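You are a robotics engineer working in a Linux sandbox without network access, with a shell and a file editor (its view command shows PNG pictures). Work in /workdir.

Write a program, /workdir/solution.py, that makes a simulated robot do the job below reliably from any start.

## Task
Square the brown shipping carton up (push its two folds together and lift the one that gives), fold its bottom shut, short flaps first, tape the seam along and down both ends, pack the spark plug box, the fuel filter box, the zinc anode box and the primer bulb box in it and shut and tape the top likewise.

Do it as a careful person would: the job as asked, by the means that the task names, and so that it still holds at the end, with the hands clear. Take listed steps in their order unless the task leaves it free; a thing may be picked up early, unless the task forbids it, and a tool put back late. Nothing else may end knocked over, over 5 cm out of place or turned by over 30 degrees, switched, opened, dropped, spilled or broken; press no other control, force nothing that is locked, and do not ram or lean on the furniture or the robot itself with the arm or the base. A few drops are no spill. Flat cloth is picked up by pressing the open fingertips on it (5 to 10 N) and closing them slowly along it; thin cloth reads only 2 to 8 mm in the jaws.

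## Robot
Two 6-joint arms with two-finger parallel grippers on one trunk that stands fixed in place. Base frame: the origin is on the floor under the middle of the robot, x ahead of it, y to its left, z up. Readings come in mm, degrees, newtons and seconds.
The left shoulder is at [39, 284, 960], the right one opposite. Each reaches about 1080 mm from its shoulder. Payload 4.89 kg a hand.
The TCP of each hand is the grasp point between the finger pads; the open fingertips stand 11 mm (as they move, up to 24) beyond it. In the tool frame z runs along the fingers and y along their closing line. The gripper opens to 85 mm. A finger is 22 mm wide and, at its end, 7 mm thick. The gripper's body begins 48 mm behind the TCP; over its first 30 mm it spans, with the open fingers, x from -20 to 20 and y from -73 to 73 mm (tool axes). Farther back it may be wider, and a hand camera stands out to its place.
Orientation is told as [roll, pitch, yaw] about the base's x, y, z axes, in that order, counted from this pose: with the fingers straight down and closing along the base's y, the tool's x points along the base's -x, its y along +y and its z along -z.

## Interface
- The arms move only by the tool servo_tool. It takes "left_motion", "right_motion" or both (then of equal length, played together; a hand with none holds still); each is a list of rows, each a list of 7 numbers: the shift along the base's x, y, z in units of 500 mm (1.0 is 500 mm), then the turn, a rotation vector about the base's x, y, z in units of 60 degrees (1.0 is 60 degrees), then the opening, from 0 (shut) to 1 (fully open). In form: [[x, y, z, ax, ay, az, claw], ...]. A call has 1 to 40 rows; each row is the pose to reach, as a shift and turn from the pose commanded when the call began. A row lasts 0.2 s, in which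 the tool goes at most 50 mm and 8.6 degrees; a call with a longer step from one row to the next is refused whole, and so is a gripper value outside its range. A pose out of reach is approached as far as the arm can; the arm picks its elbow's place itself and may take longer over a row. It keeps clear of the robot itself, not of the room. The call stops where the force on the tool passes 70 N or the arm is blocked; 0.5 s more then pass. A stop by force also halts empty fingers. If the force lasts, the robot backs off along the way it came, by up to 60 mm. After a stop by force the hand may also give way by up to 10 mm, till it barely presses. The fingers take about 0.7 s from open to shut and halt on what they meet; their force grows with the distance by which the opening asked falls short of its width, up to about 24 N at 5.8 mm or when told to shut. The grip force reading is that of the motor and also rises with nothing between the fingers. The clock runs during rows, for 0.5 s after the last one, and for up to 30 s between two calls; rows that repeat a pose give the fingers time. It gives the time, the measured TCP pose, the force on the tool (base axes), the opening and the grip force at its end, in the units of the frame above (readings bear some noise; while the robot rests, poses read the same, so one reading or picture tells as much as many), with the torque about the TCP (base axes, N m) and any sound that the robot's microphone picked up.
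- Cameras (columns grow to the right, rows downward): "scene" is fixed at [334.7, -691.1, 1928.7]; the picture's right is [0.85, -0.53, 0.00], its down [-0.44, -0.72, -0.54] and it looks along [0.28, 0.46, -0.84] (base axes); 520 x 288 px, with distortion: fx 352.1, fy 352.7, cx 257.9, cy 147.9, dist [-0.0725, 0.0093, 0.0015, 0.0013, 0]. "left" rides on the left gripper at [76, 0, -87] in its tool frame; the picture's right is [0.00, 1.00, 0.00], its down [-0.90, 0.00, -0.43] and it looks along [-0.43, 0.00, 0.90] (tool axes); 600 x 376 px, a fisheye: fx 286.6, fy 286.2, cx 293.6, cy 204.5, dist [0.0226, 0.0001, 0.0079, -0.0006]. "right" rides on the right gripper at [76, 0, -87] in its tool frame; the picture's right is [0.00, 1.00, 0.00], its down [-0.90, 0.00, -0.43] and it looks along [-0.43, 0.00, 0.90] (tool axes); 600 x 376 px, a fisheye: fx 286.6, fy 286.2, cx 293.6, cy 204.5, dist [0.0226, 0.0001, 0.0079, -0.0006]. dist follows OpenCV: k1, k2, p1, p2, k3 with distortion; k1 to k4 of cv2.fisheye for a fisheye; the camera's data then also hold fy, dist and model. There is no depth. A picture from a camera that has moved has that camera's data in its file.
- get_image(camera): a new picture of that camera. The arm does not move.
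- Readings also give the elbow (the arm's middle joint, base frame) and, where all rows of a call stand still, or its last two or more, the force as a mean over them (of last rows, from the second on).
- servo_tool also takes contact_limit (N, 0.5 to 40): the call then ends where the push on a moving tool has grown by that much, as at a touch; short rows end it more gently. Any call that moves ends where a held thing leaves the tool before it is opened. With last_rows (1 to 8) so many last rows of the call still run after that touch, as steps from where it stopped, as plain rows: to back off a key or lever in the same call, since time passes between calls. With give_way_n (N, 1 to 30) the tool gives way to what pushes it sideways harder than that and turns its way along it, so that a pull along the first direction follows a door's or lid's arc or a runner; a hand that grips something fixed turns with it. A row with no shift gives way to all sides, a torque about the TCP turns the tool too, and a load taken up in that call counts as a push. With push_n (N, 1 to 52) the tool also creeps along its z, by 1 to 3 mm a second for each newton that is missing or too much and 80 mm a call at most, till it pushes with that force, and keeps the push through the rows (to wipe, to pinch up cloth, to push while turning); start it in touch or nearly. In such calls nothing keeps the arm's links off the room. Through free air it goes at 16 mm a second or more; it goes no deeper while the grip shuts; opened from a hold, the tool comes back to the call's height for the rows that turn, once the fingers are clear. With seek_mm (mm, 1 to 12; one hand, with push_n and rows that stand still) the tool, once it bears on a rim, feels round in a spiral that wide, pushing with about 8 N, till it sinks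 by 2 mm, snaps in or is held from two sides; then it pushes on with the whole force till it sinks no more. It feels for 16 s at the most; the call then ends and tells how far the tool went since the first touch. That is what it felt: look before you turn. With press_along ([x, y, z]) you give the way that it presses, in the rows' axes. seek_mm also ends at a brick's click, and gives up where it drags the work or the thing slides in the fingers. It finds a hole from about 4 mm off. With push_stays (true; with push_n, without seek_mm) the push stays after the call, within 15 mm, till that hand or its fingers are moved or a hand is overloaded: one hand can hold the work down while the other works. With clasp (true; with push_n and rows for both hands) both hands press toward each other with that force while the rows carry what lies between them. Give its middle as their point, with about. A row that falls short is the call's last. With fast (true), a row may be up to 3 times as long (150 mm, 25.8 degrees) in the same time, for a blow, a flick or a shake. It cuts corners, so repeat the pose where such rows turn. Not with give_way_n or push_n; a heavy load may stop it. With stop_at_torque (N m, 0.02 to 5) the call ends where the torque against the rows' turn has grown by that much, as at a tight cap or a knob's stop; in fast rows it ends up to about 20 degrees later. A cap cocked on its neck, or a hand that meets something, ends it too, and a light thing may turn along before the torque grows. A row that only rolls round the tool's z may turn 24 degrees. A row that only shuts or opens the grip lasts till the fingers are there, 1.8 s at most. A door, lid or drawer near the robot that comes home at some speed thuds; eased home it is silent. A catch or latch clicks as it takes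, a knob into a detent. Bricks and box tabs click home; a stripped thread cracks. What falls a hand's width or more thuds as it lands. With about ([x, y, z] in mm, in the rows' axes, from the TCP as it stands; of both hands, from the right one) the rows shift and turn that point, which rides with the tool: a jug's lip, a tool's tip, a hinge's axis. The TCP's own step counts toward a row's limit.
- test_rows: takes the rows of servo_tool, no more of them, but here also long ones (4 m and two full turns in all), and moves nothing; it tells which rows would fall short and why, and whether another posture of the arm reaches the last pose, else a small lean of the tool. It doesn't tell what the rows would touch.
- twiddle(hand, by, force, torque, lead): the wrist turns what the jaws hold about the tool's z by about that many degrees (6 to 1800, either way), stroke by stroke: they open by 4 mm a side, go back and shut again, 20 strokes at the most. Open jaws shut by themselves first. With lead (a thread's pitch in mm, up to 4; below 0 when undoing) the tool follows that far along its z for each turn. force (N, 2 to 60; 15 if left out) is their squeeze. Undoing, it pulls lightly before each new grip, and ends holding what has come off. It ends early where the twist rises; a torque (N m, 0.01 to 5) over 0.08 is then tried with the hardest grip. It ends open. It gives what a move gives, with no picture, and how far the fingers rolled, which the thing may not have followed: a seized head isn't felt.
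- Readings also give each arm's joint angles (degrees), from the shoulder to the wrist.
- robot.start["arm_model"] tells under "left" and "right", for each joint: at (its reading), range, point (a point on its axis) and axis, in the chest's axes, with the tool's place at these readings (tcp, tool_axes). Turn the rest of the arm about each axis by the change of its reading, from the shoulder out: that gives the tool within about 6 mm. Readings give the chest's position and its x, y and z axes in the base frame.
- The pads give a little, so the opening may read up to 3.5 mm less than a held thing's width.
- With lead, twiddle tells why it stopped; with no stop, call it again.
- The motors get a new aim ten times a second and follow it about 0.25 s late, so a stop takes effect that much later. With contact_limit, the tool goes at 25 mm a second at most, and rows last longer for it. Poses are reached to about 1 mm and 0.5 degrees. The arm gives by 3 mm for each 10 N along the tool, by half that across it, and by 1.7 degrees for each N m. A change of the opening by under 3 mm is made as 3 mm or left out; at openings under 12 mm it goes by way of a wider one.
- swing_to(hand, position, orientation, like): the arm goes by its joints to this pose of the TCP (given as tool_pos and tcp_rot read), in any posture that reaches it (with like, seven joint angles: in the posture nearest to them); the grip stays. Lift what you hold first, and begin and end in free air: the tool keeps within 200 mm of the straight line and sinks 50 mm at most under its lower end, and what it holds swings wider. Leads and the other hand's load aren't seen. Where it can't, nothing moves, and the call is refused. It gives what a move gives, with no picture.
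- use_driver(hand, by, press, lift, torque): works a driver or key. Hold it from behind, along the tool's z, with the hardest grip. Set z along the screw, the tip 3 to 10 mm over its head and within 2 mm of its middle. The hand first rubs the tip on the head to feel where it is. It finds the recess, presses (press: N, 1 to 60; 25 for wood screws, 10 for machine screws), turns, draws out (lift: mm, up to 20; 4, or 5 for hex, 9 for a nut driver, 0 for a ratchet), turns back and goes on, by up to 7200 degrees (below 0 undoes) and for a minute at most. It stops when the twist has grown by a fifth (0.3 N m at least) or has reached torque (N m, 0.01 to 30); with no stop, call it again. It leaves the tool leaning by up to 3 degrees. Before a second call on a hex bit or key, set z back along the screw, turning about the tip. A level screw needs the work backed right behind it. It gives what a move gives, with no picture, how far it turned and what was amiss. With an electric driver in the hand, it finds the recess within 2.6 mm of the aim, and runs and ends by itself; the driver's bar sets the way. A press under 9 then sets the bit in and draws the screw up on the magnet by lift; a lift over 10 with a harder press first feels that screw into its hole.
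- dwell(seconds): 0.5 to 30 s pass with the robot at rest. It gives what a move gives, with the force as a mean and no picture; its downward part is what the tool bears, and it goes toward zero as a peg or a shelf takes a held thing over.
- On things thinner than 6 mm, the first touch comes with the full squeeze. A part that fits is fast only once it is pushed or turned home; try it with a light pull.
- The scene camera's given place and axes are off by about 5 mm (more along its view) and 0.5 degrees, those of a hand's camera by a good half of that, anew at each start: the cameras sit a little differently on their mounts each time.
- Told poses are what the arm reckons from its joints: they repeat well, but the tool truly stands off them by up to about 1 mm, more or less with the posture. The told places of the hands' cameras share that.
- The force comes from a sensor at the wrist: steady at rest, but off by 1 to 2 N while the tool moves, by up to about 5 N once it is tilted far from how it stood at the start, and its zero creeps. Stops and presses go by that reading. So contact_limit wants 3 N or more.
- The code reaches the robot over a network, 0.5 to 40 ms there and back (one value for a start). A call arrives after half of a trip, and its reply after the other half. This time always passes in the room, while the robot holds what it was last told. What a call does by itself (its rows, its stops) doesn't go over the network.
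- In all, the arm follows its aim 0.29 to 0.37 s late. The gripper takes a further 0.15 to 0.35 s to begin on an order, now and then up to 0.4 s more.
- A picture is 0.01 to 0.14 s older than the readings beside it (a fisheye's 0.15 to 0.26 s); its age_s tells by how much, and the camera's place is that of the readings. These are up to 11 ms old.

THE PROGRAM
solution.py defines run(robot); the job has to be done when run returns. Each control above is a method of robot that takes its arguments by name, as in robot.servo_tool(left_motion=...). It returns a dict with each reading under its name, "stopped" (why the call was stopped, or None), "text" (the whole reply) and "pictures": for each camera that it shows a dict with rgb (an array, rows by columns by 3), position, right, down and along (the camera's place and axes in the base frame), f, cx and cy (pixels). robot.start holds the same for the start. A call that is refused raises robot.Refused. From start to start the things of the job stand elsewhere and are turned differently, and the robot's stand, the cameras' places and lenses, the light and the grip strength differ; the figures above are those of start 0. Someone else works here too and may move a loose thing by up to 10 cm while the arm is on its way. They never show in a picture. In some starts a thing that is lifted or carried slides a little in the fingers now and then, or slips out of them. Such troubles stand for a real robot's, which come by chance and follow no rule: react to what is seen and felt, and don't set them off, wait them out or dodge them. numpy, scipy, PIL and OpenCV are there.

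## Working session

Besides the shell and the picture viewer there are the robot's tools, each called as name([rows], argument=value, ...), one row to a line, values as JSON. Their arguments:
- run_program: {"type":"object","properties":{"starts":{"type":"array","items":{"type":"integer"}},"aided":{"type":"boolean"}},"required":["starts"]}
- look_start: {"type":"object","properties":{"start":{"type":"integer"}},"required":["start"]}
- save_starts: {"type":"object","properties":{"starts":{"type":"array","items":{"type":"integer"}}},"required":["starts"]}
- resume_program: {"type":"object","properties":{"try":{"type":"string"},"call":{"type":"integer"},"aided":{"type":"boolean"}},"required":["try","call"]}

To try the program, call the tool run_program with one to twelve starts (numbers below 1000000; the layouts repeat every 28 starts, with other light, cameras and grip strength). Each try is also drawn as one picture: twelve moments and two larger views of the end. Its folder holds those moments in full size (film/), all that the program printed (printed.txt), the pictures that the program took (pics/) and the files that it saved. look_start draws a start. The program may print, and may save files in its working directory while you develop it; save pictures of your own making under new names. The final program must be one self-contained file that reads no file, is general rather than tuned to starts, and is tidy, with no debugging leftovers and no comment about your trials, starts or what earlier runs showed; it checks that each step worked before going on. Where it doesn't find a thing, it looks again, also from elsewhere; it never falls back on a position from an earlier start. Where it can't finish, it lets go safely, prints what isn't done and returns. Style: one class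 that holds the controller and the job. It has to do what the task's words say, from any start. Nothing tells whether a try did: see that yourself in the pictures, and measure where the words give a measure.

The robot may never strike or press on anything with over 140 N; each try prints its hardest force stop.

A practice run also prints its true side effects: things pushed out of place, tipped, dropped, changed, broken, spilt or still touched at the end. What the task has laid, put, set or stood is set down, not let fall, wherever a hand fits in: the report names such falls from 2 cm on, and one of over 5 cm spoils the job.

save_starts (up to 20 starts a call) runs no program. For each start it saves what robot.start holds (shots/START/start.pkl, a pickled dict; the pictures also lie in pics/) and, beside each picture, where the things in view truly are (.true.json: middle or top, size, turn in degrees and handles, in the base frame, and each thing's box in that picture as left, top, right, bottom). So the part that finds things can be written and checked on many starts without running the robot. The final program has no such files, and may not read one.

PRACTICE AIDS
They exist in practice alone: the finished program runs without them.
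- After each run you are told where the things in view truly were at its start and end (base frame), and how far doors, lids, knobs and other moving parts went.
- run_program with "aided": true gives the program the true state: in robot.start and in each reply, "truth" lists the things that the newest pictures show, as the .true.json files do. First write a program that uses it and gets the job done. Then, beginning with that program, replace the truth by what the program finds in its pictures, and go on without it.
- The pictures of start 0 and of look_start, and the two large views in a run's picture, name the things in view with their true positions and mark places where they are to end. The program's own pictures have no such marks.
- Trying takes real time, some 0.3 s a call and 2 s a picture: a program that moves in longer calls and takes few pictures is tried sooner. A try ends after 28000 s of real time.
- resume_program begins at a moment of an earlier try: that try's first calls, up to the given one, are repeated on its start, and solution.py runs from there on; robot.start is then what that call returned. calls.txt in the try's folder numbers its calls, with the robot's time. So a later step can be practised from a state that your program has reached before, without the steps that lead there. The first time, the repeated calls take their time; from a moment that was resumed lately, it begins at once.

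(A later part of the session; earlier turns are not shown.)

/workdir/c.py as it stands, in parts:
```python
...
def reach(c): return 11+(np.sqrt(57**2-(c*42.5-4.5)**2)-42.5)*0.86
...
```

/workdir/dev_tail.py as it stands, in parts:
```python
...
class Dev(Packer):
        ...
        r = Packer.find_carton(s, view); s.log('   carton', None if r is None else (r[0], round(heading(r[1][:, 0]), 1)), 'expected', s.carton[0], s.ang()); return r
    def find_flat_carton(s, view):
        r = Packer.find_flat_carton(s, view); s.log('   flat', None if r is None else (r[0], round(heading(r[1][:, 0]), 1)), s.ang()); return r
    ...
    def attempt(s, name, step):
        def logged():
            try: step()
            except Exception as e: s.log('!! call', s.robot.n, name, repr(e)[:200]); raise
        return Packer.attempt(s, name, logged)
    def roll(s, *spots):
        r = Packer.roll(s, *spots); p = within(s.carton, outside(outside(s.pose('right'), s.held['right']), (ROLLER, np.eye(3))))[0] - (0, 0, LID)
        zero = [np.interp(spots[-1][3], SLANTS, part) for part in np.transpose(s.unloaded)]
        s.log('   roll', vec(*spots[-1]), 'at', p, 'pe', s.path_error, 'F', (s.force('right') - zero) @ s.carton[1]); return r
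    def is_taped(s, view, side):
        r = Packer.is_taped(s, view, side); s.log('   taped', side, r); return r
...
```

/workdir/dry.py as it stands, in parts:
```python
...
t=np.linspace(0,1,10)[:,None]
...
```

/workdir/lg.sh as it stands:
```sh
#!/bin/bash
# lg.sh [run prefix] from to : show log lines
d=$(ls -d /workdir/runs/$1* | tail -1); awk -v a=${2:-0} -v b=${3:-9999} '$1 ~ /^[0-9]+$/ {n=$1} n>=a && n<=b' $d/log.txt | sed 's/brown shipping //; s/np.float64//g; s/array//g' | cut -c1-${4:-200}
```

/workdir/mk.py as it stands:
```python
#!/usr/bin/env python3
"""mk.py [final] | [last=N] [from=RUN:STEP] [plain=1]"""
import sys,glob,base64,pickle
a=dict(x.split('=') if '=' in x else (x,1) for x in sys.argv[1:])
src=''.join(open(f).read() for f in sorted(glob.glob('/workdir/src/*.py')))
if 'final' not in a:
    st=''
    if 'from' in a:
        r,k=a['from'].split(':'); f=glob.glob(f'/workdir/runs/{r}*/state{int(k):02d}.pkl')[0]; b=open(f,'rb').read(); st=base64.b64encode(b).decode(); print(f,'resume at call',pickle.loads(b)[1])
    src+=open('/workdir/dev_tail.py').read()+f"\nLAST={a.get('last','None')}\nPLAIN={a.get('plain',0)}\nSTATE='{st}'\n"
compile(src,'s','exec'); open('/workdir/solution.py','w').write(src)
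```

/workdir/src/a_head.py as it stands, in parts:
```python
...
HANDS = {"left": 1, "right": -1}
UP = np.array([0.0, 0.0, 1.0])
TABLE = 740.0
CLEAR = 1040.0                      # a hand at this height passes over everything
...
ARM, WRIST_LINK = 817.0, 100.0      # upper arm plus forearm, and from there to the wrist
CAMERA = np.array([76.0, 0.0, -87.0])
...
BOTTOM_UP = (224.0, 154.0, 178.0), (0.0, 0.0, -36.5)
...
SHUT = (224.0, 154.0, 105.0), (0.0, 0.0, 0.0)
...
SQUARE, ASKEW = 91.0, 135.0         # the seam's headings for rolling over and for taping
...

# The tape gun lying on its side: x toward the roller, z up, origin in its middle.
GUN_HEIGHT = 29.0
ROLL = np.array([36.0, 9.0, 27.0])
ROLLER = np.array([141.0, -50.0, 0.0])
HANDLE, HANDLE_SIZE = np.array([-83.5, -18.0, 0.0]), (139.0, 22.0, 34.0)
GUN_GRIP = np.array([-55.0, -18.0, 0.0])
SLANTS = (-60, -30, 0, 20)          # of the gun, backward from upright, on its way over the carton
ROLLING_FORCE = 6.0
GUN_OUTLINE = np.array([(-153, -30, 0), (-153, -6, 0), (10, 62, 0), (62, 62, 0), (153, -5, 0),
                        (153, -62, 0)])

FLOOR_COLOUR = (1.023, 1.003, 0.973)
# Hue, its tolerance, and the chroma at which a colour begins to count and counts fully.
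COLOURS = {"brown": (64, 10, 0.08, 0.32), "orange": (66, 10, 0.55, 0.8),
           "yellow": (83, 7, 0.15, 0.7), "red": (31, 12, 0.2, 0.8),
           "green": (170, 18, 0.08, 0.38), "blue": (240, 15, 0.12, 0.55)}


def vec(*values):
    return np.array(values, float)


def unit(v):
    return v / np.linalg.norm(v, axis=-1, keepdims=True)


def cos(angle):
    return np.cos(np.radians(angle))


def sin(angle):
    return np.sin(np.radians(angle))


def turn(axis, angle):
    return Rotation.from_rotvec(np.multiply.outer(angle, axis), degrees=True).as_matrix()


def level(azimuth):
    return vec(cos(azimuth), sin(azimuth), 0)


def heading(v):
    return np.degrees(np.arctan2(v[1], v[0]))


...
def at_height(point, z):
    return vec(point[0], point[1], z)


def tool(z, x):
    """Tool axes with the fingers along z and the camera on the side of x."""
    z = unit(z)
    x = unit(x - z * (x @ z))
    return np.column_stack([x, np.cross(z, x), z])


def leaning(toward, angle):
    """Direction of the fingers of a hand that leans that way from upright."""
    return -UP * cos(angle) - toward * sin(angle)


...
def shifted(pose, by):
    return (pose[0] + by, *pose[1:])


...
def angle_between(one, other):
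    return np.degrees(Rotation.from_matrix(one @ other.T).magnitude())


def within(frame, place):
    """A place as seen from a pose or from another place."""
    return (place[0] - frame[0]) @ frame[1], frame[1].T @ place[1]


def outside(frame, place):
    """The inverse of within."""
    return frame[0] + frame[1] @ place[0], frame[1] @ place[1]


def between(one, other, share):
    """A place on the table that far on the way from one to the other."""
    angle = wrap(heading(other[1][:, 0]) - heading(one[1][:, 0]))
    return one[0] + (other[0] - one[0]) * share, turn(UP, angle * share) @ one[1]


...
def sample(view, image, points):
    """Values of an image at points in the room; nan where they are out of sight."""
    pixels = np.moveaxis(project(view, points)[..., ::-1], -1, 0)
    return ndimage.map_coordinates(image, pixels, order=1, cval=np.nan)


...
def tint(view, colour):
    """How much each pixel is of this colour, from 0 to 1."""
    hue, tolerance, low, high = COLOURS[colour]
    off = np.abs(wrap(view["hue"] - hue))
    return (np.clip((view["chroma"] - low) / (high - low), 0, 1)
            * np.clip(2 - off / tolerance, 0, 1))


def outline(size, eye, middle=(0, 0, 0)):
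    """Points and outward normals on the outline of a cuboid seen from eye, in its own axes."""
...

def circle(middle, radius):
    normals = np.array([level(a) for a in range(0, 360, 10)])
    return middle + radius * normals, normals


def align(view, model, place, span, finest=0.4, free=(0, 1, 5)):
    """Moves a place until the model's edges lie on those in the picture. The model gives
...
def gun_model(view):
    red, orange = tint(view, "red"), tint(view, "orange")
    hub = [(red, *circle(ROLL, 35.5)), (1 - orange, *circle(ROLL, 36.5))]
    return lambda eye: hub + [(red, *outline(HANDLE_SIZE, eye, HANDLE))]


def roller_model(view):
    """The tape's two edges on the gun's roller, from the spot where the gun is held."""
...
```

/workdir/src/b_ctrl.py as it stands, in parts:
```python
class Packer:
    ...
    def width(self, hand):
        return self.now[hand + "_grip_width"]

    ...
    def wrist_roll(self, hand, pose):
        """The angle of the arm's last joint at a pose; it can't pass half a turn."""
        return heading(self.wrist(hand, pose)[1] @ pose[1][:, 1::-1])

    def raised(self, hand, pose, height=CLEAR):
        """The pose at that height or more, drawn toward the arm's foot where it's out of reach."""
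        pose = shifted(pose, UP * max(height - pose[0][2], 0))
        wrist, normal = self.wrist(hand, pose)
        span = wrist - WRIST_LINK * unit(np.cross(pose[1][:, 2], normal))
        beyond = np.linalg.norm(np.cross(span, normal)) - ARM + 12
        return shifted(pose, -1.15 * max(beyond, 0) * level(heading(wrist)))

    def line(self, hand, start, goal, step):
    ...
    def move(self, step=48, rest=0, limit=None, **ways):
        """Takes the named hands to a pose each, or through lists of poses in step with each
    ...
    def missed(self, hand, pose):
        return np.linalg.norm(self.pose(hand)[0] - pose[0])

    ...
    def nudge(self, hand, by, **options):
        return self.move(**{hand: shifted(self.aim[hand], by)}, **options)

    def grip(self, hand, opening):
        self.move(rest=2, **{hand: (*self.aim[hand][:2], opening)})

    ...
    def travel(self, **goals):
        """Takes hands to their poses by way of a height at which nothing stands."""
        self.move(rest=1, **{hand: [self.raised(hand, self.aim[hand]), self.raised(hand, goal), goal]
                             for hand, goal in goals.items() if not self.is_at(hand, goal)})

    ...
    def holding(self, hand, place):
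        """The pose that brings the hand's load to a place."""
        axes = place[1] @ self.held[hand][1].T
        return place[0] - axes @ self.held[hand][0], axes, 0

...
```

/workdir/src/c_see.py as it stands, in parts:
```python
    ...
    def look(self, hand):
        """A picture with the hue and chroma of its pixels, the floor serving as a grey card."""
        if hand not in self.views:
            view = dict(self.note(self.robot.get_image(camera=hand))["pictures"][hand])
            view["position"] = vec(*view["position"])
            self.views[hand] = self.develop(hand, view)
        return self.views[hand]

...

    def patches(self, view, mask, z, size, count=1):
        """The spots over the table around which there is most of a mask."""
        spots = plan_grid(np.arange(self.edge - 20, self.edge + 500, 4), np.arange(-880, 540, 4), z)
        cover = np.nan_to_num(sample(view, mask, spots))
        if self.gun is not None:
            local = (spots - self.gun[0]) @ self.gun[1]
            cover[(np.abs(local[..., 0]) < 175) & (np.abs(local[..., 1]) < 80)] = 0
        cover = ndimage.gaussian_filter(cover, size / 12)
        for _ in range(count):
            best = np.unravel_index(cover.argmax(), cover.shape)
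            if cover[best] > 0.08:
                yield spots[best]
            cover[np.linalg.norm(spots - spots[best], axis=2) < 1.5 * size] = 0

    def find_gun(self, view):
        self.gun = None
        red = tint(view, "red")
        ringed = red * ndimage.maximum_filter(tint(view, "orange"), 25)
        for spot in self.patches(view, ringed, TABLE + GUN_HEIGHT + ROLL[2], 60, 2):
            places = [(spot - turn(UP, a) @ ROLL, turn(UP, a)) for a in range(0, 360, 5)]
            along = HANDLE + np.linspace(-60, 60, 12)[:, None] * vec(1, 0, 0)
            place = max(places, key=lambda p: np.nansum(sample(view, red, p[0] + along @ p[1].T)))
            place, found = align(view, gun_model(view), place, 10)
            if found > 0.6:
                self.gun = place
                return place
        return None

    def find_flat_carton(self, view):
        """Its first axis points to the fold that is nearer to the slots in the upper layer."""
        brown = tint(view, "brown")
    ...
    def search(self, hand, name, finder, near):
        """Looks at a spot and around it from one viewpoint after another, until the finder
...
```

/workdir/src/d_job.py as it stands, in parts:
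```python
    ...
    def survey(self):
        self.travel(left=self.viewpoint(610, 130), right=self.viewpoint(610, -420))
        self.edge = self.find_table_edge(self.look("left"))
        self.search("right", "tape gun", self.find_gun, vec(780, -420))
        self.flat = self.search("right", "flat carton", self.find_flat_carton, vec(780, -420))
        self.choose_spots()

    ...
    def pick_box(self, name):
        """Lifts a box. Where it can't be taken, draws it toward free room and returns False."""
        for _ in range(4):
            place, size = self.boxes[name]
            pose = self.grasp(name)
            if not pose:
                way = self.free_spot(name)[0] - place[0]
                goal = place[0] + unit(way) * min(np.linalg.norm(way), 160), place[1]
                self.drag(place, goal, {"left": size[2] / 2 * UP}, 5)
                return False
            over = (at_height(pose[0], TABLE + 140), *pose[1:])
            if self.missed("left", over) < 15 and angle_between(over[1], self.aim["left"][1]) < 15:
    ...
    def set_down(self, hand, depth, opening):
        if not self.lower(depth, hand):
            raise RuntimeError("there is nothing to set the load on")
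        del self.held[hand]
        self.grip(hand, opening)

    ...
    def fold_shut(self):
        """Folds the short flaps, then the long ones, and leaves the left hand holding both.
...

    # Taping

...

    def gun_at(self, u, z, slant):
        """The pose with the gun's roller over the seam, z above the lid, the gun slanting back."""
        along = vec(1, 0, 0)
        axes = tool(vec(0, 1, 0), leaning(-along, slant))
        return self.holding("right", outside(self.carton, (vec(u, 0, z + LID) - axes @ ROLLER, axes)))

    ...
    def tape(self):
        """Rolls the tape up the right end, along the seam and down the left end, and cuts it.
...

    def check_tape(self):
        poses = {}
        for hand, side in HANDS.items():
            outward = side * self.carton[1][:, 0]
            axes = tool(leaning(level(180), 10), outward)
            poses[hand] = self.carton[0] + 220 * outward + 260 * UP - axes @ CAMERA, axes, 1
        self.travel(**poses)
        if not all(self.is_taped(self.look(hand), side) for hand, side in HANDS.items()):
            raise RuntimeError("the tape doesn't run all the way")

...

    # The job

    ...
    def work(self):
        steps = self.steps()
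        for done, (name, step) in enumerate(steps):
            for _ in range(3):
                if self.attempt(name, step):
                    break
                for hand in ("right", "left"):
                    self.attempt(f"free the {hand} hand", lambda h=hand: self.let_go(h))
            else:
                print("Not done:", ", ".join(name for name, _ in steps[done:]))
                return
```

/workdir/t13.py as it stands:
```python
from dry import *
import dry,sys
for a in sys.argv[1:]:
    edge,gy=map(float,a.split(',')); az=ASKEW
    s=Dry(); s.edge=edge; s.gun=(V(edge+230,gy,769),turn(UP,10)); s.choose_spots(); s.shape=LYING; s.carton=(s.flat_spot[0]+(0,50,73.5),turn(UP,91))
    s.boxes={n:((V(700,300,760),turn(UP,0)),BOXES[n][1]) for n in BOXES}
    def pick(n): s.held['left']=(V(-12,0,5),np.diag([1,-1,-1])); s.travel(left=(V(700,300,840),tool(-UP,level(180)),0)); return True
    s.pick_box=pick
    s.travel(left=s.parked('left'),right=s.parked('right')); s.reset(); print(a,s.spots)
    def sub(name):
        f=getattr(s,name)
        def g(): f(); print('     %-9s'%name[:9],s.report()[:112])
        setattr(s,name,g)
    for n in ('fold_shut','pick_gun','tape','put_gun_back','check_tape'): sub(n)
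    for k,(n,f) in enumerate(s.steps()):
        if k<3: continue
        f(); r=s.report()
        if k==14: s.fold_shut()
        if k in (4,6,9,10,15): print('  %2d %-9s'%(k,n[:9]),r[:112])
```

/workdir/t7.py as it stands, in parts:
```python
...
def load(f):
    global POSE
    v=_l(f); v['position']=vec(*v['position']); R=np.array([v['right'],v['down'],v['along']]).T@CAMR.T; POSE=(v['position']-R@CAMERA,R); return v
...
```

View /workdir/o.png

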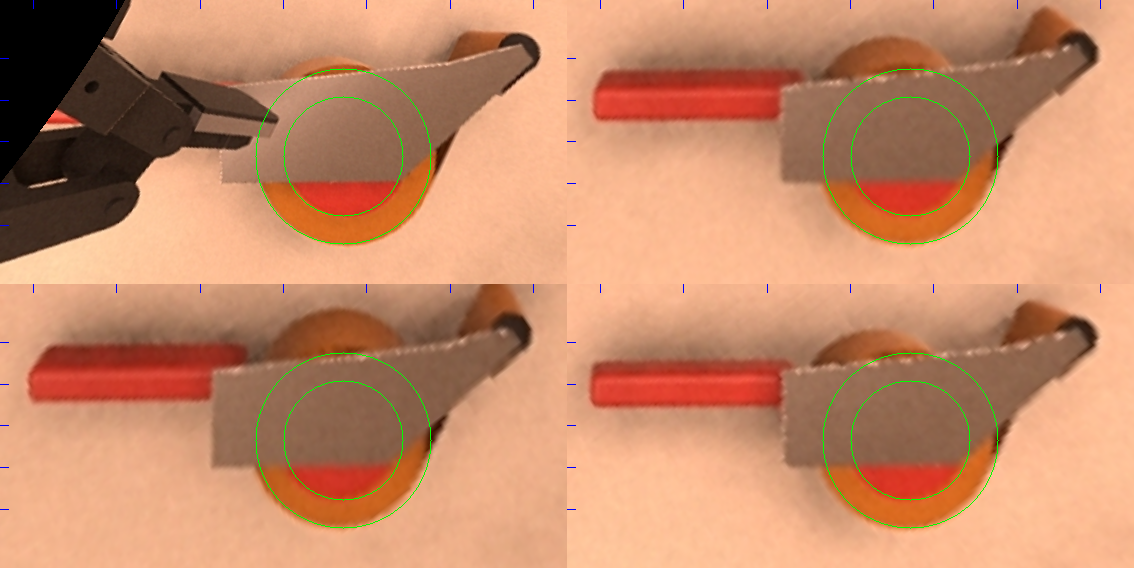

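```bash
cd /workdir; python3 - <<'E'
import glob,json
for k in range(28):
    T={}
    for f in glob.glob(f'shots/{k}/pics/*.true.json'):
        d=json.load(open(f))
        for x in (d['things'] if isinstance(d,dict) else d): T[x['name']]=x
    g=T.get('red tape gun'); 
    if k==0: print(list(T))
    oth=[(n[:8],x['centre'][:2]) for n,x in T.items() if 'carton' not in n and 'box' not in n and 'gun' not in n]
    print(k,g and (g['centre'][:2],g['yaw']),oth)
E
```

```text
['brown shipping carton', 'spark plug box', 'brown shipping carton inside', 'fuel filter box', 'zinc anode box', 'primer bulb box', 'brown shipping carton back bottom flap', 'brown shipping carton front bottom flap', 'brown shipping carton back wall', 'brown shipping carton left bottom flap', 'brown shipping carton left wall', 'brown shipping carton back top flap', 'brown shipping carton front top flap', 'brown shipping carton left top flap']
0 None []
1 ([835.0, -455.0], 15.0) []
2 None []
3 None []
4 None []
5 None []
6 None []
7 None []
8 None []
9 ([1009.0, -564.0], 12.0) []
10 None []
11 None []
12 None []
13 ([842.0, -683.0], -13.0) []
14 None []
15 ([844.0, -506.0], 10.0) []
16 None []
17 None []
18 None []
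19 ([760.0, -583.0], 11.0) []
20 ([794.0, -456.0], 10.0) []
21 None []
22 ([839.0, -502.0], -11.0) []
23 ([801.0, -428.0], 36.0) []
24 None []
25 ([788.0, -511.0], 30.0) []
26 None []
27 ([922.0, -457.0], 5.0) []
```

```bash
cd /workdir; cp -r src src_042; python3 - <<'E'
import re
def sub(f,a,b,n=1):
    s=open(f).read(); assert s.count(a)>=1,(f,a); assert n==0 or s.count(a)==n,(f,a,s.count(a)); open(f,'w').write(s.replace(a,b))
A,B,C,D=[f'src/{x}.py' for x in('a_head','b_ctrl','c_see','d_job')]
sub(A,'''def circle(middle, radius):
    normals = np.array([level(a) for a in range(0, 360, 10)])
''','''def circle(middle, radius, angles=range(0, 360, 10)):
    normals = np.array([level(a) for a in angles])
''')
sub(A,'''    red, orange = tint(view, "red"), tint(view, "orange")
    hub = [(red, *circle(ROLL, 35.5)), (1 - orange, *circle(ROLL, 36.5))]
    return lambda eye: hub + [(red, *outline(HANDLE_SIZE, eye, HANDLE))]
''','''    """The handle and the hub of the roll. From below, the gun's plate hides most of the hub."""
    red, orange = tint(view, "red"), tint(view, "orange")

    def edges(eye):
        hub, angles = ((ROLL, range(0, 360, 10)) if eye[2] > 0 else
                       (ROLL * (1, 1, -0.9), range(35, 146, 4)))
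        return [(red, *circle(hub, 35.5, angles)), (1 - orange, *circle(hub, 36.5, angles)),
                (red, *outline(HANDLE_SIZE, eye, HANDLE))]
    return edges
''')
sub(B,'''    def raised(self, hand, pose, height=CLEAR):
        """The pose at that height or more, drawn toward the arm's foot where it's out of reach."""
        pose = shifted(pose, UP * max(height - pose[0][2], 0))
        wrist, normal = self.wrist(hand, pose)
        span = wrist - WRIST_LINK * unit(np.cross(pose[1][:, 2], normal))
        beyond = np.linalg.norm(np.cross(span, normal)) - ARM + 12
        return shifted(pose, -1.15 * max(beyond, 0) * level(heading(wrist)))
''','''    def out_of_reach(self, hand, pose):
        wrist, normal = self.wrist(hand, pose)
        span = wrist - WRIST_LINK * unit(np.cross(pose[1][:, 2], normal))
        return max(np.linalg.norm(np.cross(span, normal)) - ARM + 12, 0)

    def raised(self, hand, pose, height=CLEAR):
        """The pose at that height or more, drawn toward the arm's foot where it's out of reach."""
        pose = shifted(pose, UP * max(height - pose[0][2], 0))
        outward = level(heading(self.wrist(hand, pose)[0]))
        return shifted(pose, -1.15 * self.out_of_reach(hand, pose) * outward)
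''')
sub(C,'''    def patches(self, view, mask, z, size, count=1):
        """The spots over the table around which there is most of a mask."""
''','''    def patches(self, view, mask, z, size, count=1, skip_gun=True):
        """The spots over the table around which there is most of a mask."""
''')
sub(C,"        if self.gun is not None:\n","        if skip_gun:\n")
s=open(C).read(); i=s.index('    def find_gun'); j=s.index('    def find_flat_carton')
s=s[:i]+'''    def find_gun(self, view):
        """The gun's place, whichever side it lies on."""
        red = tint(view, "red")
        ringed = red * ndimage.maximum_filter(tint(view, "orange"), 25)
        handle = HANDLE + np.linspace(-60, 60, 12)[:, None] * vec(1, 0, 0)
        sides = ((np.eye(3), ROLL), (GUN_OVERTURNED, vec(36, 33, -27)))
        spots = list(self.patches(view, ringed, TABLE + GUN_HEIGHT + ROLL[2], 60, 3, False))
        for (side, hub), spot in itertools.product(sides, spots):
            places = [(spot - axes @ hub, axes) for axes in turn(UP, np.arange(0, 360, 5)) @ side]
            place = max(places, key=lambda p: np.nansum(sample(view, red, p[0] + handle @ p[1].T)))
            place, found = align(view, gun_model(view), place, 10)
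            if found > 0.6:
                return place
        return None

'''+s[j:]
open(C,'w').write(s)
sub(A,'''GUN_GRIP = np.array([-55.0, -18.0, 0.0])
''','''GUN_GRIP = np.array([-55.0, -18.0, 0.0])
GUN_OVERTURNED = Rotation.from_euler("xy", (180, -4), degrees=True).as_matrix()
''')
sub(D,'''        self.search("right", "tape gun", self.find_gun, vec(780, -420))
''','''        self.gun = self.search("right", "tape gun", self.find_gun, vec(780, -420))
''')
s=open(D).read(); i=s.index('    # Taping'); j=s.index('    def gun_at')
s=s[:i]+'''    # The tape gun

    @staticmethod
    def gun_grasp(place, opening, spot=GUN_GRIP, lean=45, side=1):
        """A pose at the handle. At the usual spot and lean, the palm keeps the gun from tipping."""
        ahead = side * level(heading(place[1][:, 0]))
        return (at_height(place[0] + place[1] @ spot, TABLE + GUN_HEIGHT),
                tool(leaning(-ahead, lean), ahead), opening)

    def gun_aloft(self, azimuth):
        """A pose over the right part of the table, where the gun can be swung round."""
        return vec(self.edge + 90, -520, 1070), tool(-UP, level(azimuth)), 0

    def take_handle(self, pose, width):
        if self.move(right=pose, limit=6):
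            raise RuntimeError("the fingers don't get beside the gun's handle")
        self.grip("right", 0)
        if abs(self.width("right") - width) > 4:
            raise RuntimeError("the gun's handle is not between the fingers")

    def pick_gun(self):
        for _ in range(4):
            over = shifted(self.gun_grasp(self.gun, 0.6), 130 * UP)
            if self.missed("right", over) < 15:
                break
            self.travel(right=over)
            self.gun = (self.find_gun(self.look("right"))
                        or self.search("right", "tape gun", self.find_gun, self.gun[0]))
        self.gun_home = self.gun
        pose = self.gun_grasp(self.gun, 0.6)
        self.move(right=shifted(pose, 50 * UP))
        self.take_handle(pose, HANDLE_SIZE[1])
        self.held["right"] = within(pose, self.gun)
        self.nudge("right", 80 * UP, step=15)
        self.move(right=[shifted(self.aim["right"], 150 * UP),
                         self.gun_aloft(heading(self.gun[1][:, 0]))])

    def check_gun(self):
        """Follows how the gun has turned between the pads, if the left camera sees its roller."""
        view, pose = self.look("left"), self.pose("right")
        held_at = outside(outside(pose, self.held["right"]), (GUN_GRIP, np.eye(3)))
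        held_at, found = align(view, roller_model(view), held_at, 25, free=(4,))
        if found > 0.5:
            self.held["right"] = within(pose, outside(held_at, (-GUN_GRIP, np.eye(3))))
        return found > 0.5

    def put_gun_back(self):
        roller = outside(outside(self.aim["right"], self.held["right"]), (ROLLER, np.eye(3)))[0]
        self.move(right=[shifted(self.aim["right"], UP * max(950 - roller[2], 0)),
                         self.gun_aloft(ASKEW + 100),
                         self.gun_aloft(heading(self.gun[1][:, 0]))])
        pose = self.holding("right", self.gun)
        self.move(right=shifted(pose, 230 * UP), step=30)
        self.move(right=shifted(pose, 60 * UP), step=30)
        self.set_down("right", 80, 0.6)
        self.nudge("right", 130 * UP)
        self.gun_home = None

    def slide_gun(self, goal):
        def strain(poses):
            return max(self.out_of_reach("right", shifted(pose, 70 * UP))
                       + max(abs(self.wrist_roll("right", pose)) - 160, 0) for pose in poses)

        places = [between(self.gun, goal, share) for share in np.linspace(0, 1, 19)]
        way = min(([self.gun_grasp(place, 0, HANDLE, lean, side) for place in places]
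                   for lean in (0, 30) for side in (-1, 1)), key=strain)
        opened = (*way[0][:2], 0.75)
        self.travel(right=self.raised("right", opened, TABLE + 100))
        self.take_handle(opened, HANDLE_SIZE[1])
        self.move(right=way, step=15)
        self.grip("right", 0.75)
        self.nudge("right", 70 * UP)

    def roll_gun_over(self):
        """Slides the overturned gun to the table's edge, takes the end of its handle from
        behind, and rolls it over on the table."""
        middle, axes = vec(self.edge + 85, -480, self.gun[0][2]), turn(UP, -10)
        self.slide_gun((middle, axes @ GUN_OVERTURNED))
        along, across, _ = np.eye(3)
        grasp = HANDLE - 42 * along, tool(along, across)
        way = [(*outside((at_height(middle, TABLE + 62 * sin(a) + GUN_HEIGHT * abs(cos(a))),
                          axes @ turn(along, -a)), grasp), 0) for a in range(180, -1, -6)]
        opened, aside = (*way[0][:2], 1), -60 * axes[:, 1]
        self.travel(right=shifted(opened, aside))
        self.take_handle(opened, HANDLE_SIZE[2])
        self.move(right=way)
        self.grip("right", 1)
        self.nudge("right", aside)

    def recover_gun(self):
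        """Brings a gun that has slipped out of the hand back to its place."""
        for _ in range(6):
            self.gun = self.search("right", "tape gun", self.find_gun, vec(780, -480))
            if self.gun[1][2, 2] < 0:
                self.roll_gun_over()
            elif (np.linalg.norm(self.gun[0] - self.gun_home[0]) > 20
                  or angle_between(self.gun[1], self.gun_home[1]) > 10):
                self.slide_gun(self.gun_home)
            else:
                self.gun_home = None
                return
        raise RuntimeError("the tape gun doesn't get back to its place")

    # Taping

'''+s[j:]
i=s.index('    def check_tape'); j=s.index('    # The job')
s=s[:i]+'''    def is_sealed(self):
        poses = {}
        for hand, side in HANDS.items():
            outward = side * self.carton[1][:, 0]
            axes = tool(leaning(level(180), 10), outward)
            poses[hand] = self.carton[0] + 220 * outward + 260 * UP - axes @ CAMERA, axes, 1
        self.travel(**poses)
        return all(self.is_taped(self.look(hand), side) for hand, side in HANDS.items())

    def seal(self):
        if self.gun_home:
            self.recover_gun()
        if self.shape in (BOTTOM_UP, SHUT) and self.is_sealed():
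            return
        self.fold_shut()
        self.pick_gun()
        self.tape()
        self.put_gun_back()
        if not self.is_sealed():
            raise RuntimeError("the tape doesn't run all the way")

'''+s[j:]
s=s.replace("            for _ in range(3):\n                if self.attempt(name, step)","            for _ in range(4):\n                if self.attempt(name, step)")
open(D,'w').write(s)
E
sed -i "s/'check_tape'/'is_sealed'/" t13.py
cat > t24.py <<'E'
from off import *
for n in (155,181,183,185,187,189,191,193):
    s,v,T=view('042_start21',n); t=T['red tape gun']; r=s.find_gun(v)
    print(n, r and (r[0],round(heading(r[1][:,0]),1),r[1][2,2].round(2)),t['centre'],t['yaw'],t['tilt'])
E
python3 t24.py; python3 t13.py 575,-430 726,-480 650,-680 2>&1 | grep -v '^   [ 0-9][0-9] \|fold'
```

```text
155 (array([ 963.4, -479.1,  769. ]), np.float64(27.5), np.float64(1.0)) [964.0, -481.0, 769.0] 28.0 0
181 (array([ 994.2, -547.5,  766.6]), np.float64(54.9), np.float64(-1.0)) [963.0, -479.0, 848.0] 28.0 0
183 None [999.0, -545.0, 767.0] 54.0 176
185 (array([ 996.1, -546.7,  766.8]), np.float64(55.4), np.float64(-1.0)) [999.0, -545.0, 767.0] 54.0 176
187 (array([ 995.2, -546.9,  766.5]), np.float64(55.2), np.float64(-1.0)) [999.0, -545.0, 767.0] 54.0 176
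189 (array([ 996.1, -546.7,  766.8]), np.float64(55.0), np.float64(-1.0)) [999.0, -545.0, 767.0] 54.0 176
191 (array([ 995.4, -547. ,  766.6]), np.float64(55.2), np.float64(-1.0)) [999.0, -545.0, 767.0] 54.0 176
193 (array([ 996.4, -547. ,  767. ]), np.float64(55.5), np.float64(-1.0)) [999.0, -545.0, 767.0] 54.0 176
575,-430 {91.0: array([ 725. , -133.2,  740. ]), 135.0: array([ 725., -115.,  740.])}
   4 turn the  clr 218 w3 el locat:861        L 203 carry:900   R 84 carry:913    roll 169 r locat:861   sing 43 r carry:908   
     pick_gun  clr 188 w3 fin pick_:1027      L 257 pick_:1027  R 165 pick_:1027  roll 156 r take_:1018  sing 61 r pick_:1027  
     tape      clr 58 w2 fin tape:1189        L 162 hold_:1117  R 110 tape:1164   roll 140 r tape:1159   sing 42 r tape:1164   
     put_gun_b clr 420 sh sh put_g:1050       L 203 put_g:1050  R 196 put_g:1050  roll 156 r set_d:755   sing 68 r put_g:1054  
     is_sealed clr 144 w3 w2 is_se:1199       L 161 is_se:1199  R 97 is_se:1199   roll 156 r is_se:1199  sing 68 r is_se:1199  
   6 turn the  clr 145 w3 w2 locat:861        L 161 locat:861   R 88 carry:901    roll 169 r carry:900   sing 43 r carry:908   
   9 pack the  clr 233 cam fin pack:775       L 45 pack:775     R 140 pack:760    roll 120 l set_d:755   sing 88 l pack:760    
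  10 pack the  clr 192 w3 fin pack:776        L 19 pack:776     R 140 locat:861   roll 116 l locat:861   sing 88 l locat:861   
     pick_gun  clr 225 w3 fin pick_:1027      L 268 pick_:1027  R 165 pick_:1027  roll 156 r take_:1018  sing 61 r pick_:1027  
     tape      clr 58 w2 fin tape:1189        L 180 hold_:1117  R 136 tape:1164   roll 140 r tape:1159   sing 42 r tape:1164   
     put_gun_b clr 420 sh sh put_g:1050       L 203 put_g:1050  R 196 put_g:1050  roll 156 r set_d:755   sing 68 r put_g:1054  
     is_sealed clr 144 w3 w2 is_se:1199       L 170 is_se:1199  R 100 is_se:1199  roll 156 r is_se:1199  sing 68 r is_se:1199  
  15 clear the clr 160 w3 fin <lamb:1244      L 203 <lamb:1244  R 165 <lamb:1244  roll 17 l <lamb:1244   sing 79 l <lamb:1244  
726,-480 {91.0: array([805., -38., 740.]), 135.0: array([ 805., -115.,  740.])}
   4 turn the  clr 212 w3 el locat:861        L 203 carry:900   R 5 carry:913     roll 168 r locat:861   sing 43 r carry:908   
     pick_gun  clr 188 w3 fin pick_:1027      L 192 pick_:1027  R 77 pick_:1036   roll 157 r take_:1018  sing 61 r pick_:1027  
     tape      clr 55 el w3 round:1152        L 90 hold_:1117   R 35 tape:1164    roll 145 r tape:1159   sing 42 r tape:1162   
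     put_gun_b clr 415 sh sh put_g:1050       L 203 put_g:1050  R 68 put_g:1050   roll 157 r set_d:755   sing 69 r put_g:1054  
     is_sealed clr 143 w3 w2 is_se:1199       L 104 is_se:1199  R 25 is_se:1199   roll 157 r is_se:1199  sing 69 r is_se:1199  
   6 turn the  clr 144 w3 w2 locat:861        L 104 locat:861   R 8 carry:901     roll 168 r carry:900   sing 43 r carry:908   
   9 pack the  clr 344 cam fin pack:775       L 31 pack:775     R 47 pack:760     roll 111 l set_d:755   sing 87 r pack:760    
  10 pack the  clr 311 w3 fin pack:776        L 14 pack:776     R 47 locat:861    roll 107 l locat:861   sing 87 r locat:861   
     pick_gun  clr 225 w3 fin pick_:1027      L 202 pick_:1027  R 77 pick_:1036   roll 157 r take_:1018  sing 61 r pick_:1027  
     tape      clr 55 w2 fin tape:1189        L 106 hold_:1117  R 58 tape:1164    roll 145 r tape:1159   sing 42 r tape:1162   
     put_gun_b clr 415 sh sh put_g:1050       L 203 put_g:1050  R 68 put_g:1050   roll 157 r set_d:755   sing 69 r put_g:1054  
     is_sealed clr 143 w3 w2 is_se:1199       L 113 is_se:1199  R 27 is_se:1199   roll 157 r is_se:1199  sing 69 r is_se:1199  
  15 clear the clr 160 w3 fin <lamb:1244      L 178 <lamb:1244  R 107 <lamb:1244  roll 19 l <lamb:1244   sing 77 l <lamb:1244  
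650,-680 {91.0: array([ 734. , -130.9,  740. ]), 135.0: array([ 734., -115.,  740.])}
   4 turn the  clr 218 w2 el locat:861        L 203 carry:900   R 75 carry:913    roll 169 r locat:861   sing 43 r carry:908   
     pick_gun  clr 188 w3 fin pick_:1027      L 250 pick_:1027  R 144 pick_:1036  roll 150 r pick_:1036  sing 55 r pick_:1027  
     tape      clr 58 w2 fin tape:1189        L 154 hold_:1117  R 102 tape:1164   roll 143 r tape:1159   sing 42 r tape:1162   
     put_gun_b clr 417 sh sh put_g:1050       L 203 put_g:1050  R 134 put_g:1050  roll 150 r put_g:1050  sing 58 r put_g:1054  
     is_sealed clr 144 w3 w2 is_se:1199       L 155 is_se:1199  R 89 is_se:1199   roll 141 r is_se:1199  sing 58 r is_se:1199  
   6 turn the  clr 145 w3 w2 locat:861        L 155 locat:861   R 79 carry:901    roll 169 r carry:900   sing 43 r carry:908   
   9 pack the  clr 238 cam fin pack:775       L 39 pack:775     R 133 pack:760    roll 119 l set_d:755   sing 88 l pack:760    
  10 pack the  clr 198 w3 fin pack:776        L 14 pack:776     R 133 locat:861   roll 116 l locat:861   sing 88 l locat:861   
     pick_gun  clr 225 w3 fin pick_:1027      L 261 pick_:1027  R 144 pick_:1036  roll 150 r pick_:1036  sing 55 r pick_:1027  
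     tape      clr 58 w2 fin tape:1189        L 171 hold_:1117  R 127 tape:1164   roll 143 r tape:1159   sing 42 r tape:1162   
     put_gun_b clr 417 sh sh put_g:1050       L 203 put_g:1050  R 134 put_g:1050  roll 150 r put_g:1050  sing 58 r put_g:1054  
     is_sealed clr 144 w3 w2 is_se:1199       L 164 is_se:1199  R 92 is_se:1199   roll 141 r is_se:1199  sing 58 r is_se:1199  
  15 clear the clr 160 w3 fin <lamb:1244      L 203 <lamb:1244  R 159 <lamb:1244  roll 17 l <lamb:1244   sing 78 l <lamb:1244  
```

```bash
cd /workdir; ./mk.py from=042_start21:5 last=6
```

```text
/workdir/runs/042_start21/state05.pkl resume at call 127
```

resume_program(try="042_start21", call=127, aided=true)

```text
start 21: the program ran to its end; ended at 480 s after 81 calls; force stops 0; side effects: none; picture: runs/043_start21/film.png
truly, at the start (base frame, mm): brown shipping carton middle [818.0, -153.0, 742.0], turned -87.0 degrees; spark plug box middle [758.0, 38.0, 754.0], turned 30.0 degrees; brown shipping carton inside top [774.0, -155.0, 818.0], turned -87.0 degrees; fuel filter box middle [778.0, 239.0, 760.0], turned -159.0 degrees; zinc anode box middle [887.0, 34.0, 755.0], turned -101.0 degrees; primer bulb box middle [986.0, 220.0, 761.0], turned 133.0 degrees; brown shipping carton back bottom flap middle [737.0, -307.0, 751.0], turned to 0.0 degrees (shut 90.0, open 0.0); brown shipping carton front bottom flap middle [730.0, -157.0, 742.0], turned to 0.0 degrees (shut 90.0, open 0.0); brown shipping carton left bottom flap middle [732.0, -122.0, 748.0], turned to 0.0 degrees (shut 90.0, open 0.0); brown shipping carton back wall middle [825.0, -302.0, 751.0], turned to 178.0 degrees (shut 90.0, open 0.0); brown shipping carton left wall middle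 [817.0, -118.0, 748.0], turned to 2.0 degrees (shut 90.0, open 0.0)
truly, at the end (base frame, mm): brown shipping carton middle [702.0, -165.0, 866.0], turned -46.0 degrees; spark plug box middle [879.0, 330.0, 754.0], turned -88.0 degrees; brown shipping carton inside top [757.0, -112.0, 911.0], turned -46.0 degrees; fuel filter box middle [775.0, 285.0, 760.0], turned 0.0 degrees; zinc anode box middle [775.0, 376.0, 755.0], turned 0.0 degrees; primer bulb box middle [947.0, 368.0, 761.0], turned 133.0 degrees; red tape gun middle [763.0, -478.0, 767.0], turned -9.0 degrees; brown shipping carton front bottom flap middle [724.0, -144.0, 941.0], turned to 51.8 degrees (shut 90.0, open 0.0); brown shipping carton front top flap middle [703.0, -165.0, 778.0], turned to 0.3 degrees (shut 90.0, open 0.0); brown shipping carton right wall middle [836.0, -192.0, 866.0], turned to 89.3 degrees (shut 90.0, open 0.0); brown shipping carton right bottom flap middle [810.0, -165.0, 915.0], turned to 87.6 degrees (shut 90.0, open 0.0); brown shipping carton right top flap middle [836.0, -192.0, 782.0], turned to -0.0 degrees (shut 90.0, open 0.0); brown shipping carton left bottom flap middle [706.0, -60.0, 915.0], turned to 87.6 degrees (shut 90.0, open 0.0); brown shipping carton back bottom flap middle [792.0, -80.0, 941.0], turned to 51.8 degrees (shut 90.0, open 0.0)
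truly, parts that move: brown shipping carton back bottom flap turns from 90 (shut) to 0 (open) degrees: 0 at the start, -0.1 to 90.3 on the way, 51.8 at the end; brown shipping carton front bottom flap turns from 90 (shut) to 0 (open) degrees: 0 at the start, 0 to 90 on the way, 51.8 at the end; brown shipping carton left bottom flap turns from 90 (shut) to 0 (open) degrees: 0 at the start, 0 to 93.4 on the way, 87.6 at the end; brown shipping carton back wall turns from 90 (shut) to 0 (open) degrees: 178 at the start, 45 to 178 on the way, 90.7 at the end; brown shipping carton left wall turns from 90 (shut) to 0 (open) degrees: 2 at the start, 2 to 135 on the way, 89.1 at the end; brown shipping carton left top flap turns from 90 (shut) to 0 (open) degrees: 0 at the start, 0 to 0.4 on the way, 0.3 at the end; brown shipping carton front top flap turns from 90 (shut) to 0 (open) degrees: 0 at the start, -0.1 to 1.1 on the way, 0.3 at the end; brown shipping carton back top flap turns from 90 (shut) to 0 (open) degrees: 0 at the start, -1.6 to 1.6 on the way, 1.5 at the end
Could not shut and tape the bottom: stopped in row 5 (right hand): the held thing left the tool; the commanded pose is now the measured one
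Could not shut and tape the bottom: a hand can't get there
Could not free the right hand: a hand can't get there
Could not shut and tape the bottom: a hand can't get there
Could not free the right hand: a hand can't get there
Could not shut and tape the bottom: a hand can't get there
Could not free the right hand: a hand can't get there
Not done: shut and tape the bottom
calls 208 t 479.5 702,-165,866 -46.0 90 W89 B88,88,52,52 T0,-0,0,2
```

```bash
cd /workdir; ./lg.sh 043 160 186 125; sed -n '173,180p' runs/043*/calls.txt | cut -c1-400
```

```text
160 t364 seal:1208>pick_gun:1035 L 709,-67,942 F 0.0,-0.1,12.0 g48 R 922,-520,848 F 1.7,1.8,-5.2 g22 | 703,-169,866 -44.0 90 
161 t366 seal:1208>pick_gun:1036 L 709,-67,945 F -0.7,-0.4,6.7 g47 R 920,-520,998 F 1.7,1.3,-1.4 g0 | 703,-169,866 -44.0 90 W
!! call 161 shut and tape the bottom RuntimeError('stopped in row 5 (right hand): the held thing left the tool; the commanded
162 t368 logged:1317>let_go:1220 L 709,-67,946 F -0.5,-0.6,6.5 g47 R 905,-528,1016 F 1.9,2.7,-2.2 g0 | 703,-169,866 -44.0 90 
163 t373 let_go:1229>travel:433 L 709,-67,946 F -0.6,-0.3,7.2 g47 R 627,-400,1184 F 0.0,0.2,-0.3 g85 | 703,-169,866 -44.0 90 
164 t374 let_go:1219>grip:411 L 709,-67,946 F 0.0,-0.4,7.2 g47 R 628,-400,1184 F 0.1,0.2,-0.7 g85 | 703,-169,866 -44.0 90 W89
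165 t376 logged:1317>let_go:1220 L 699,-57,964 F 0.3,-1.4,2.9 g50 R 628,-400,1184 F 0.4,0.3,-0.7 g85 | 694,-164,868 -45.0 88 
166 t380 let_go:1229>travel:433 L 627,400,1181 F -0.4,-1.2,0.6 g85 R 628,-400,1184 F 0.5,0.6,-0.7 g85 | 702,-165,866 -46.0 90
-- shut and tape the bottom
167 t382 search:599>travel:433 L 628,399,1181 F -0.2,-0.4,0.1 g85 R 697,-480,1184 F 0.2,0.5,-0.5 g85 | 702,-165,866 -46.0 90 
168 PIC ['right'] recover_gun:1094>search:600
169 t386 slide_gun:1069>travel:433 L 627,400,1181 F -0.1,0.0,0.4 g85 R 909,-606,840 F 0.4,0.0,0.2 g64 | 702,-165,866 -46.0 90
170 t390 slide_gun:1070>take_handle:1016 L 628,400,1181 F -0.3,0.3,0.3 g85 R 908,-606,769 F -0.4,0.5,0.0 g64 | 702,-165,866 -
171 t392 take_handle:1018>grip:411 L 628,400,1181 F -0.1,0.1,0.3 g85 R 909,-606,769 F 0.6,-0.1,0.5 g22 | 702,-165,866 -46.0 9
172 t399 roll_gun_over:1079>slide_gun:1071 L 627,400,1181 F -0.2,-0.2,0.6 g85 R 682,-448,769 F 1.3,-0.7,0.2 g22 | 702,-165,86
173 t401 slide_gun:1072>grip:411 L 628,400,1181 F -0.2,-0.3,0.4 g85 R 682,-448,769 F 0.3,-0.3,0.4 g64 | 702,-165,866 -46.0 90
174 t402 roll_gun_over:1079>slide_gun:1073 L 628,399,1181 F -0.5,-0.4,0.0 g85 R 682,-448,839 F 0.0,0.2,-0.4 g64 | 702,-165,86
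175 t407 roll_gun_over:1085>travel:433 L 627,400,1182 F 0.2,-0.1,0.0 g85 R 631,-500,937 F 1.3,1.1,-0.2 g85 | 702,-165,866 -46
!! call 175 shut and tape the bottom RuntimeError("a hand can't get there")
176 t408 let_go:1219>grip:411 L 627,400,1181 F 0.1,0.1,-0.1 g85 R 631,-500,938 F 1.2,1.2,-0.5 g85 | 702,-165,866 -46.0 90 W89
177 t409 logged:1317>let_go:1220 L 627,400,1181 F -0.2,-0.2,-0.2 g85 R 628,-499,939 F 1.7,0.7,-1.0 g85 | 702,-165,866 -46.0 9
!! call 177 free the right hand RuntimeError("a hand can't get there")
178 t411 let_go:1219>grip:411 L 627,400,1181 F 0.0,-0.3,-0.1 g85 R 628,-499,939 F 1.6,1.1,-1.0 g85 | 702,-165,866 -46.0 90 W8
179 t412 logged:1317>let_go:1220 L 624,400,1206 F -0.2,-0.5,-0.3 g85 R 628,-499,939 F 1.6,0.8,-1.1 g85 | 702,-165,866 -46.0 9
180 t414 let_go:1229>travel:433 L 628,400,1182 F -0.2,0.1,0.4 g85 R 628,-499,939 F 0.9,0.9,-1.3 g85 | 702,-165,866 -46.0 90 W
-- shut and tape the bottom
181 t418 search:599>travel:433 L 627,400,1182 F -0.4,-0.1,0.3 g85 R 698,-481,1185 F 0.4,0.3,-0.1 g85 | 702,-165,866 -46.0 90 
182 PIC ['right'] recover_gun:1094>search:600
183 t422 slide_gun:1069>travel:433 L 627,400,1182 F -0.1,-0.5,-0.2 g85 R 684,-448,840 F 0.2,0.0,0.3 g64 | 702,-165,866 -46.0 
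184 t425 slide_gun:1070>take_handle:1016 L 627,400,1182 F 0.0,-0.4,-0.2 g85 R 684,-448,769 F 0.6,-0.1,-0.1 g64 | 702,-165,866
185 t427 take_handle:1018>grip:411 L 627,400,1182 F -0.2,-0.4,0.0 g85 R 684,-448,769 F 0.7,-0.4,0.0 g22 | 702,-165,866 -46.0 
186 t432 roll_gun_over:1079>slide_gun:1071 L 627,400,1182 F -0.2,-0.3,-0.1 g85 R 683,-448,769 F 1.7,-0.7,0.1 g22 | 702,-165,8
173 400.6 s servo_tool
174 401.7 s servo_tool
175 407.2 s servo_tool
176 408.4 s servo_tool
177 409.3 s servo_tool
178 410.6 s servo_tool
179 412.4 s servo_tool
180 413.9 s servo_tool
```

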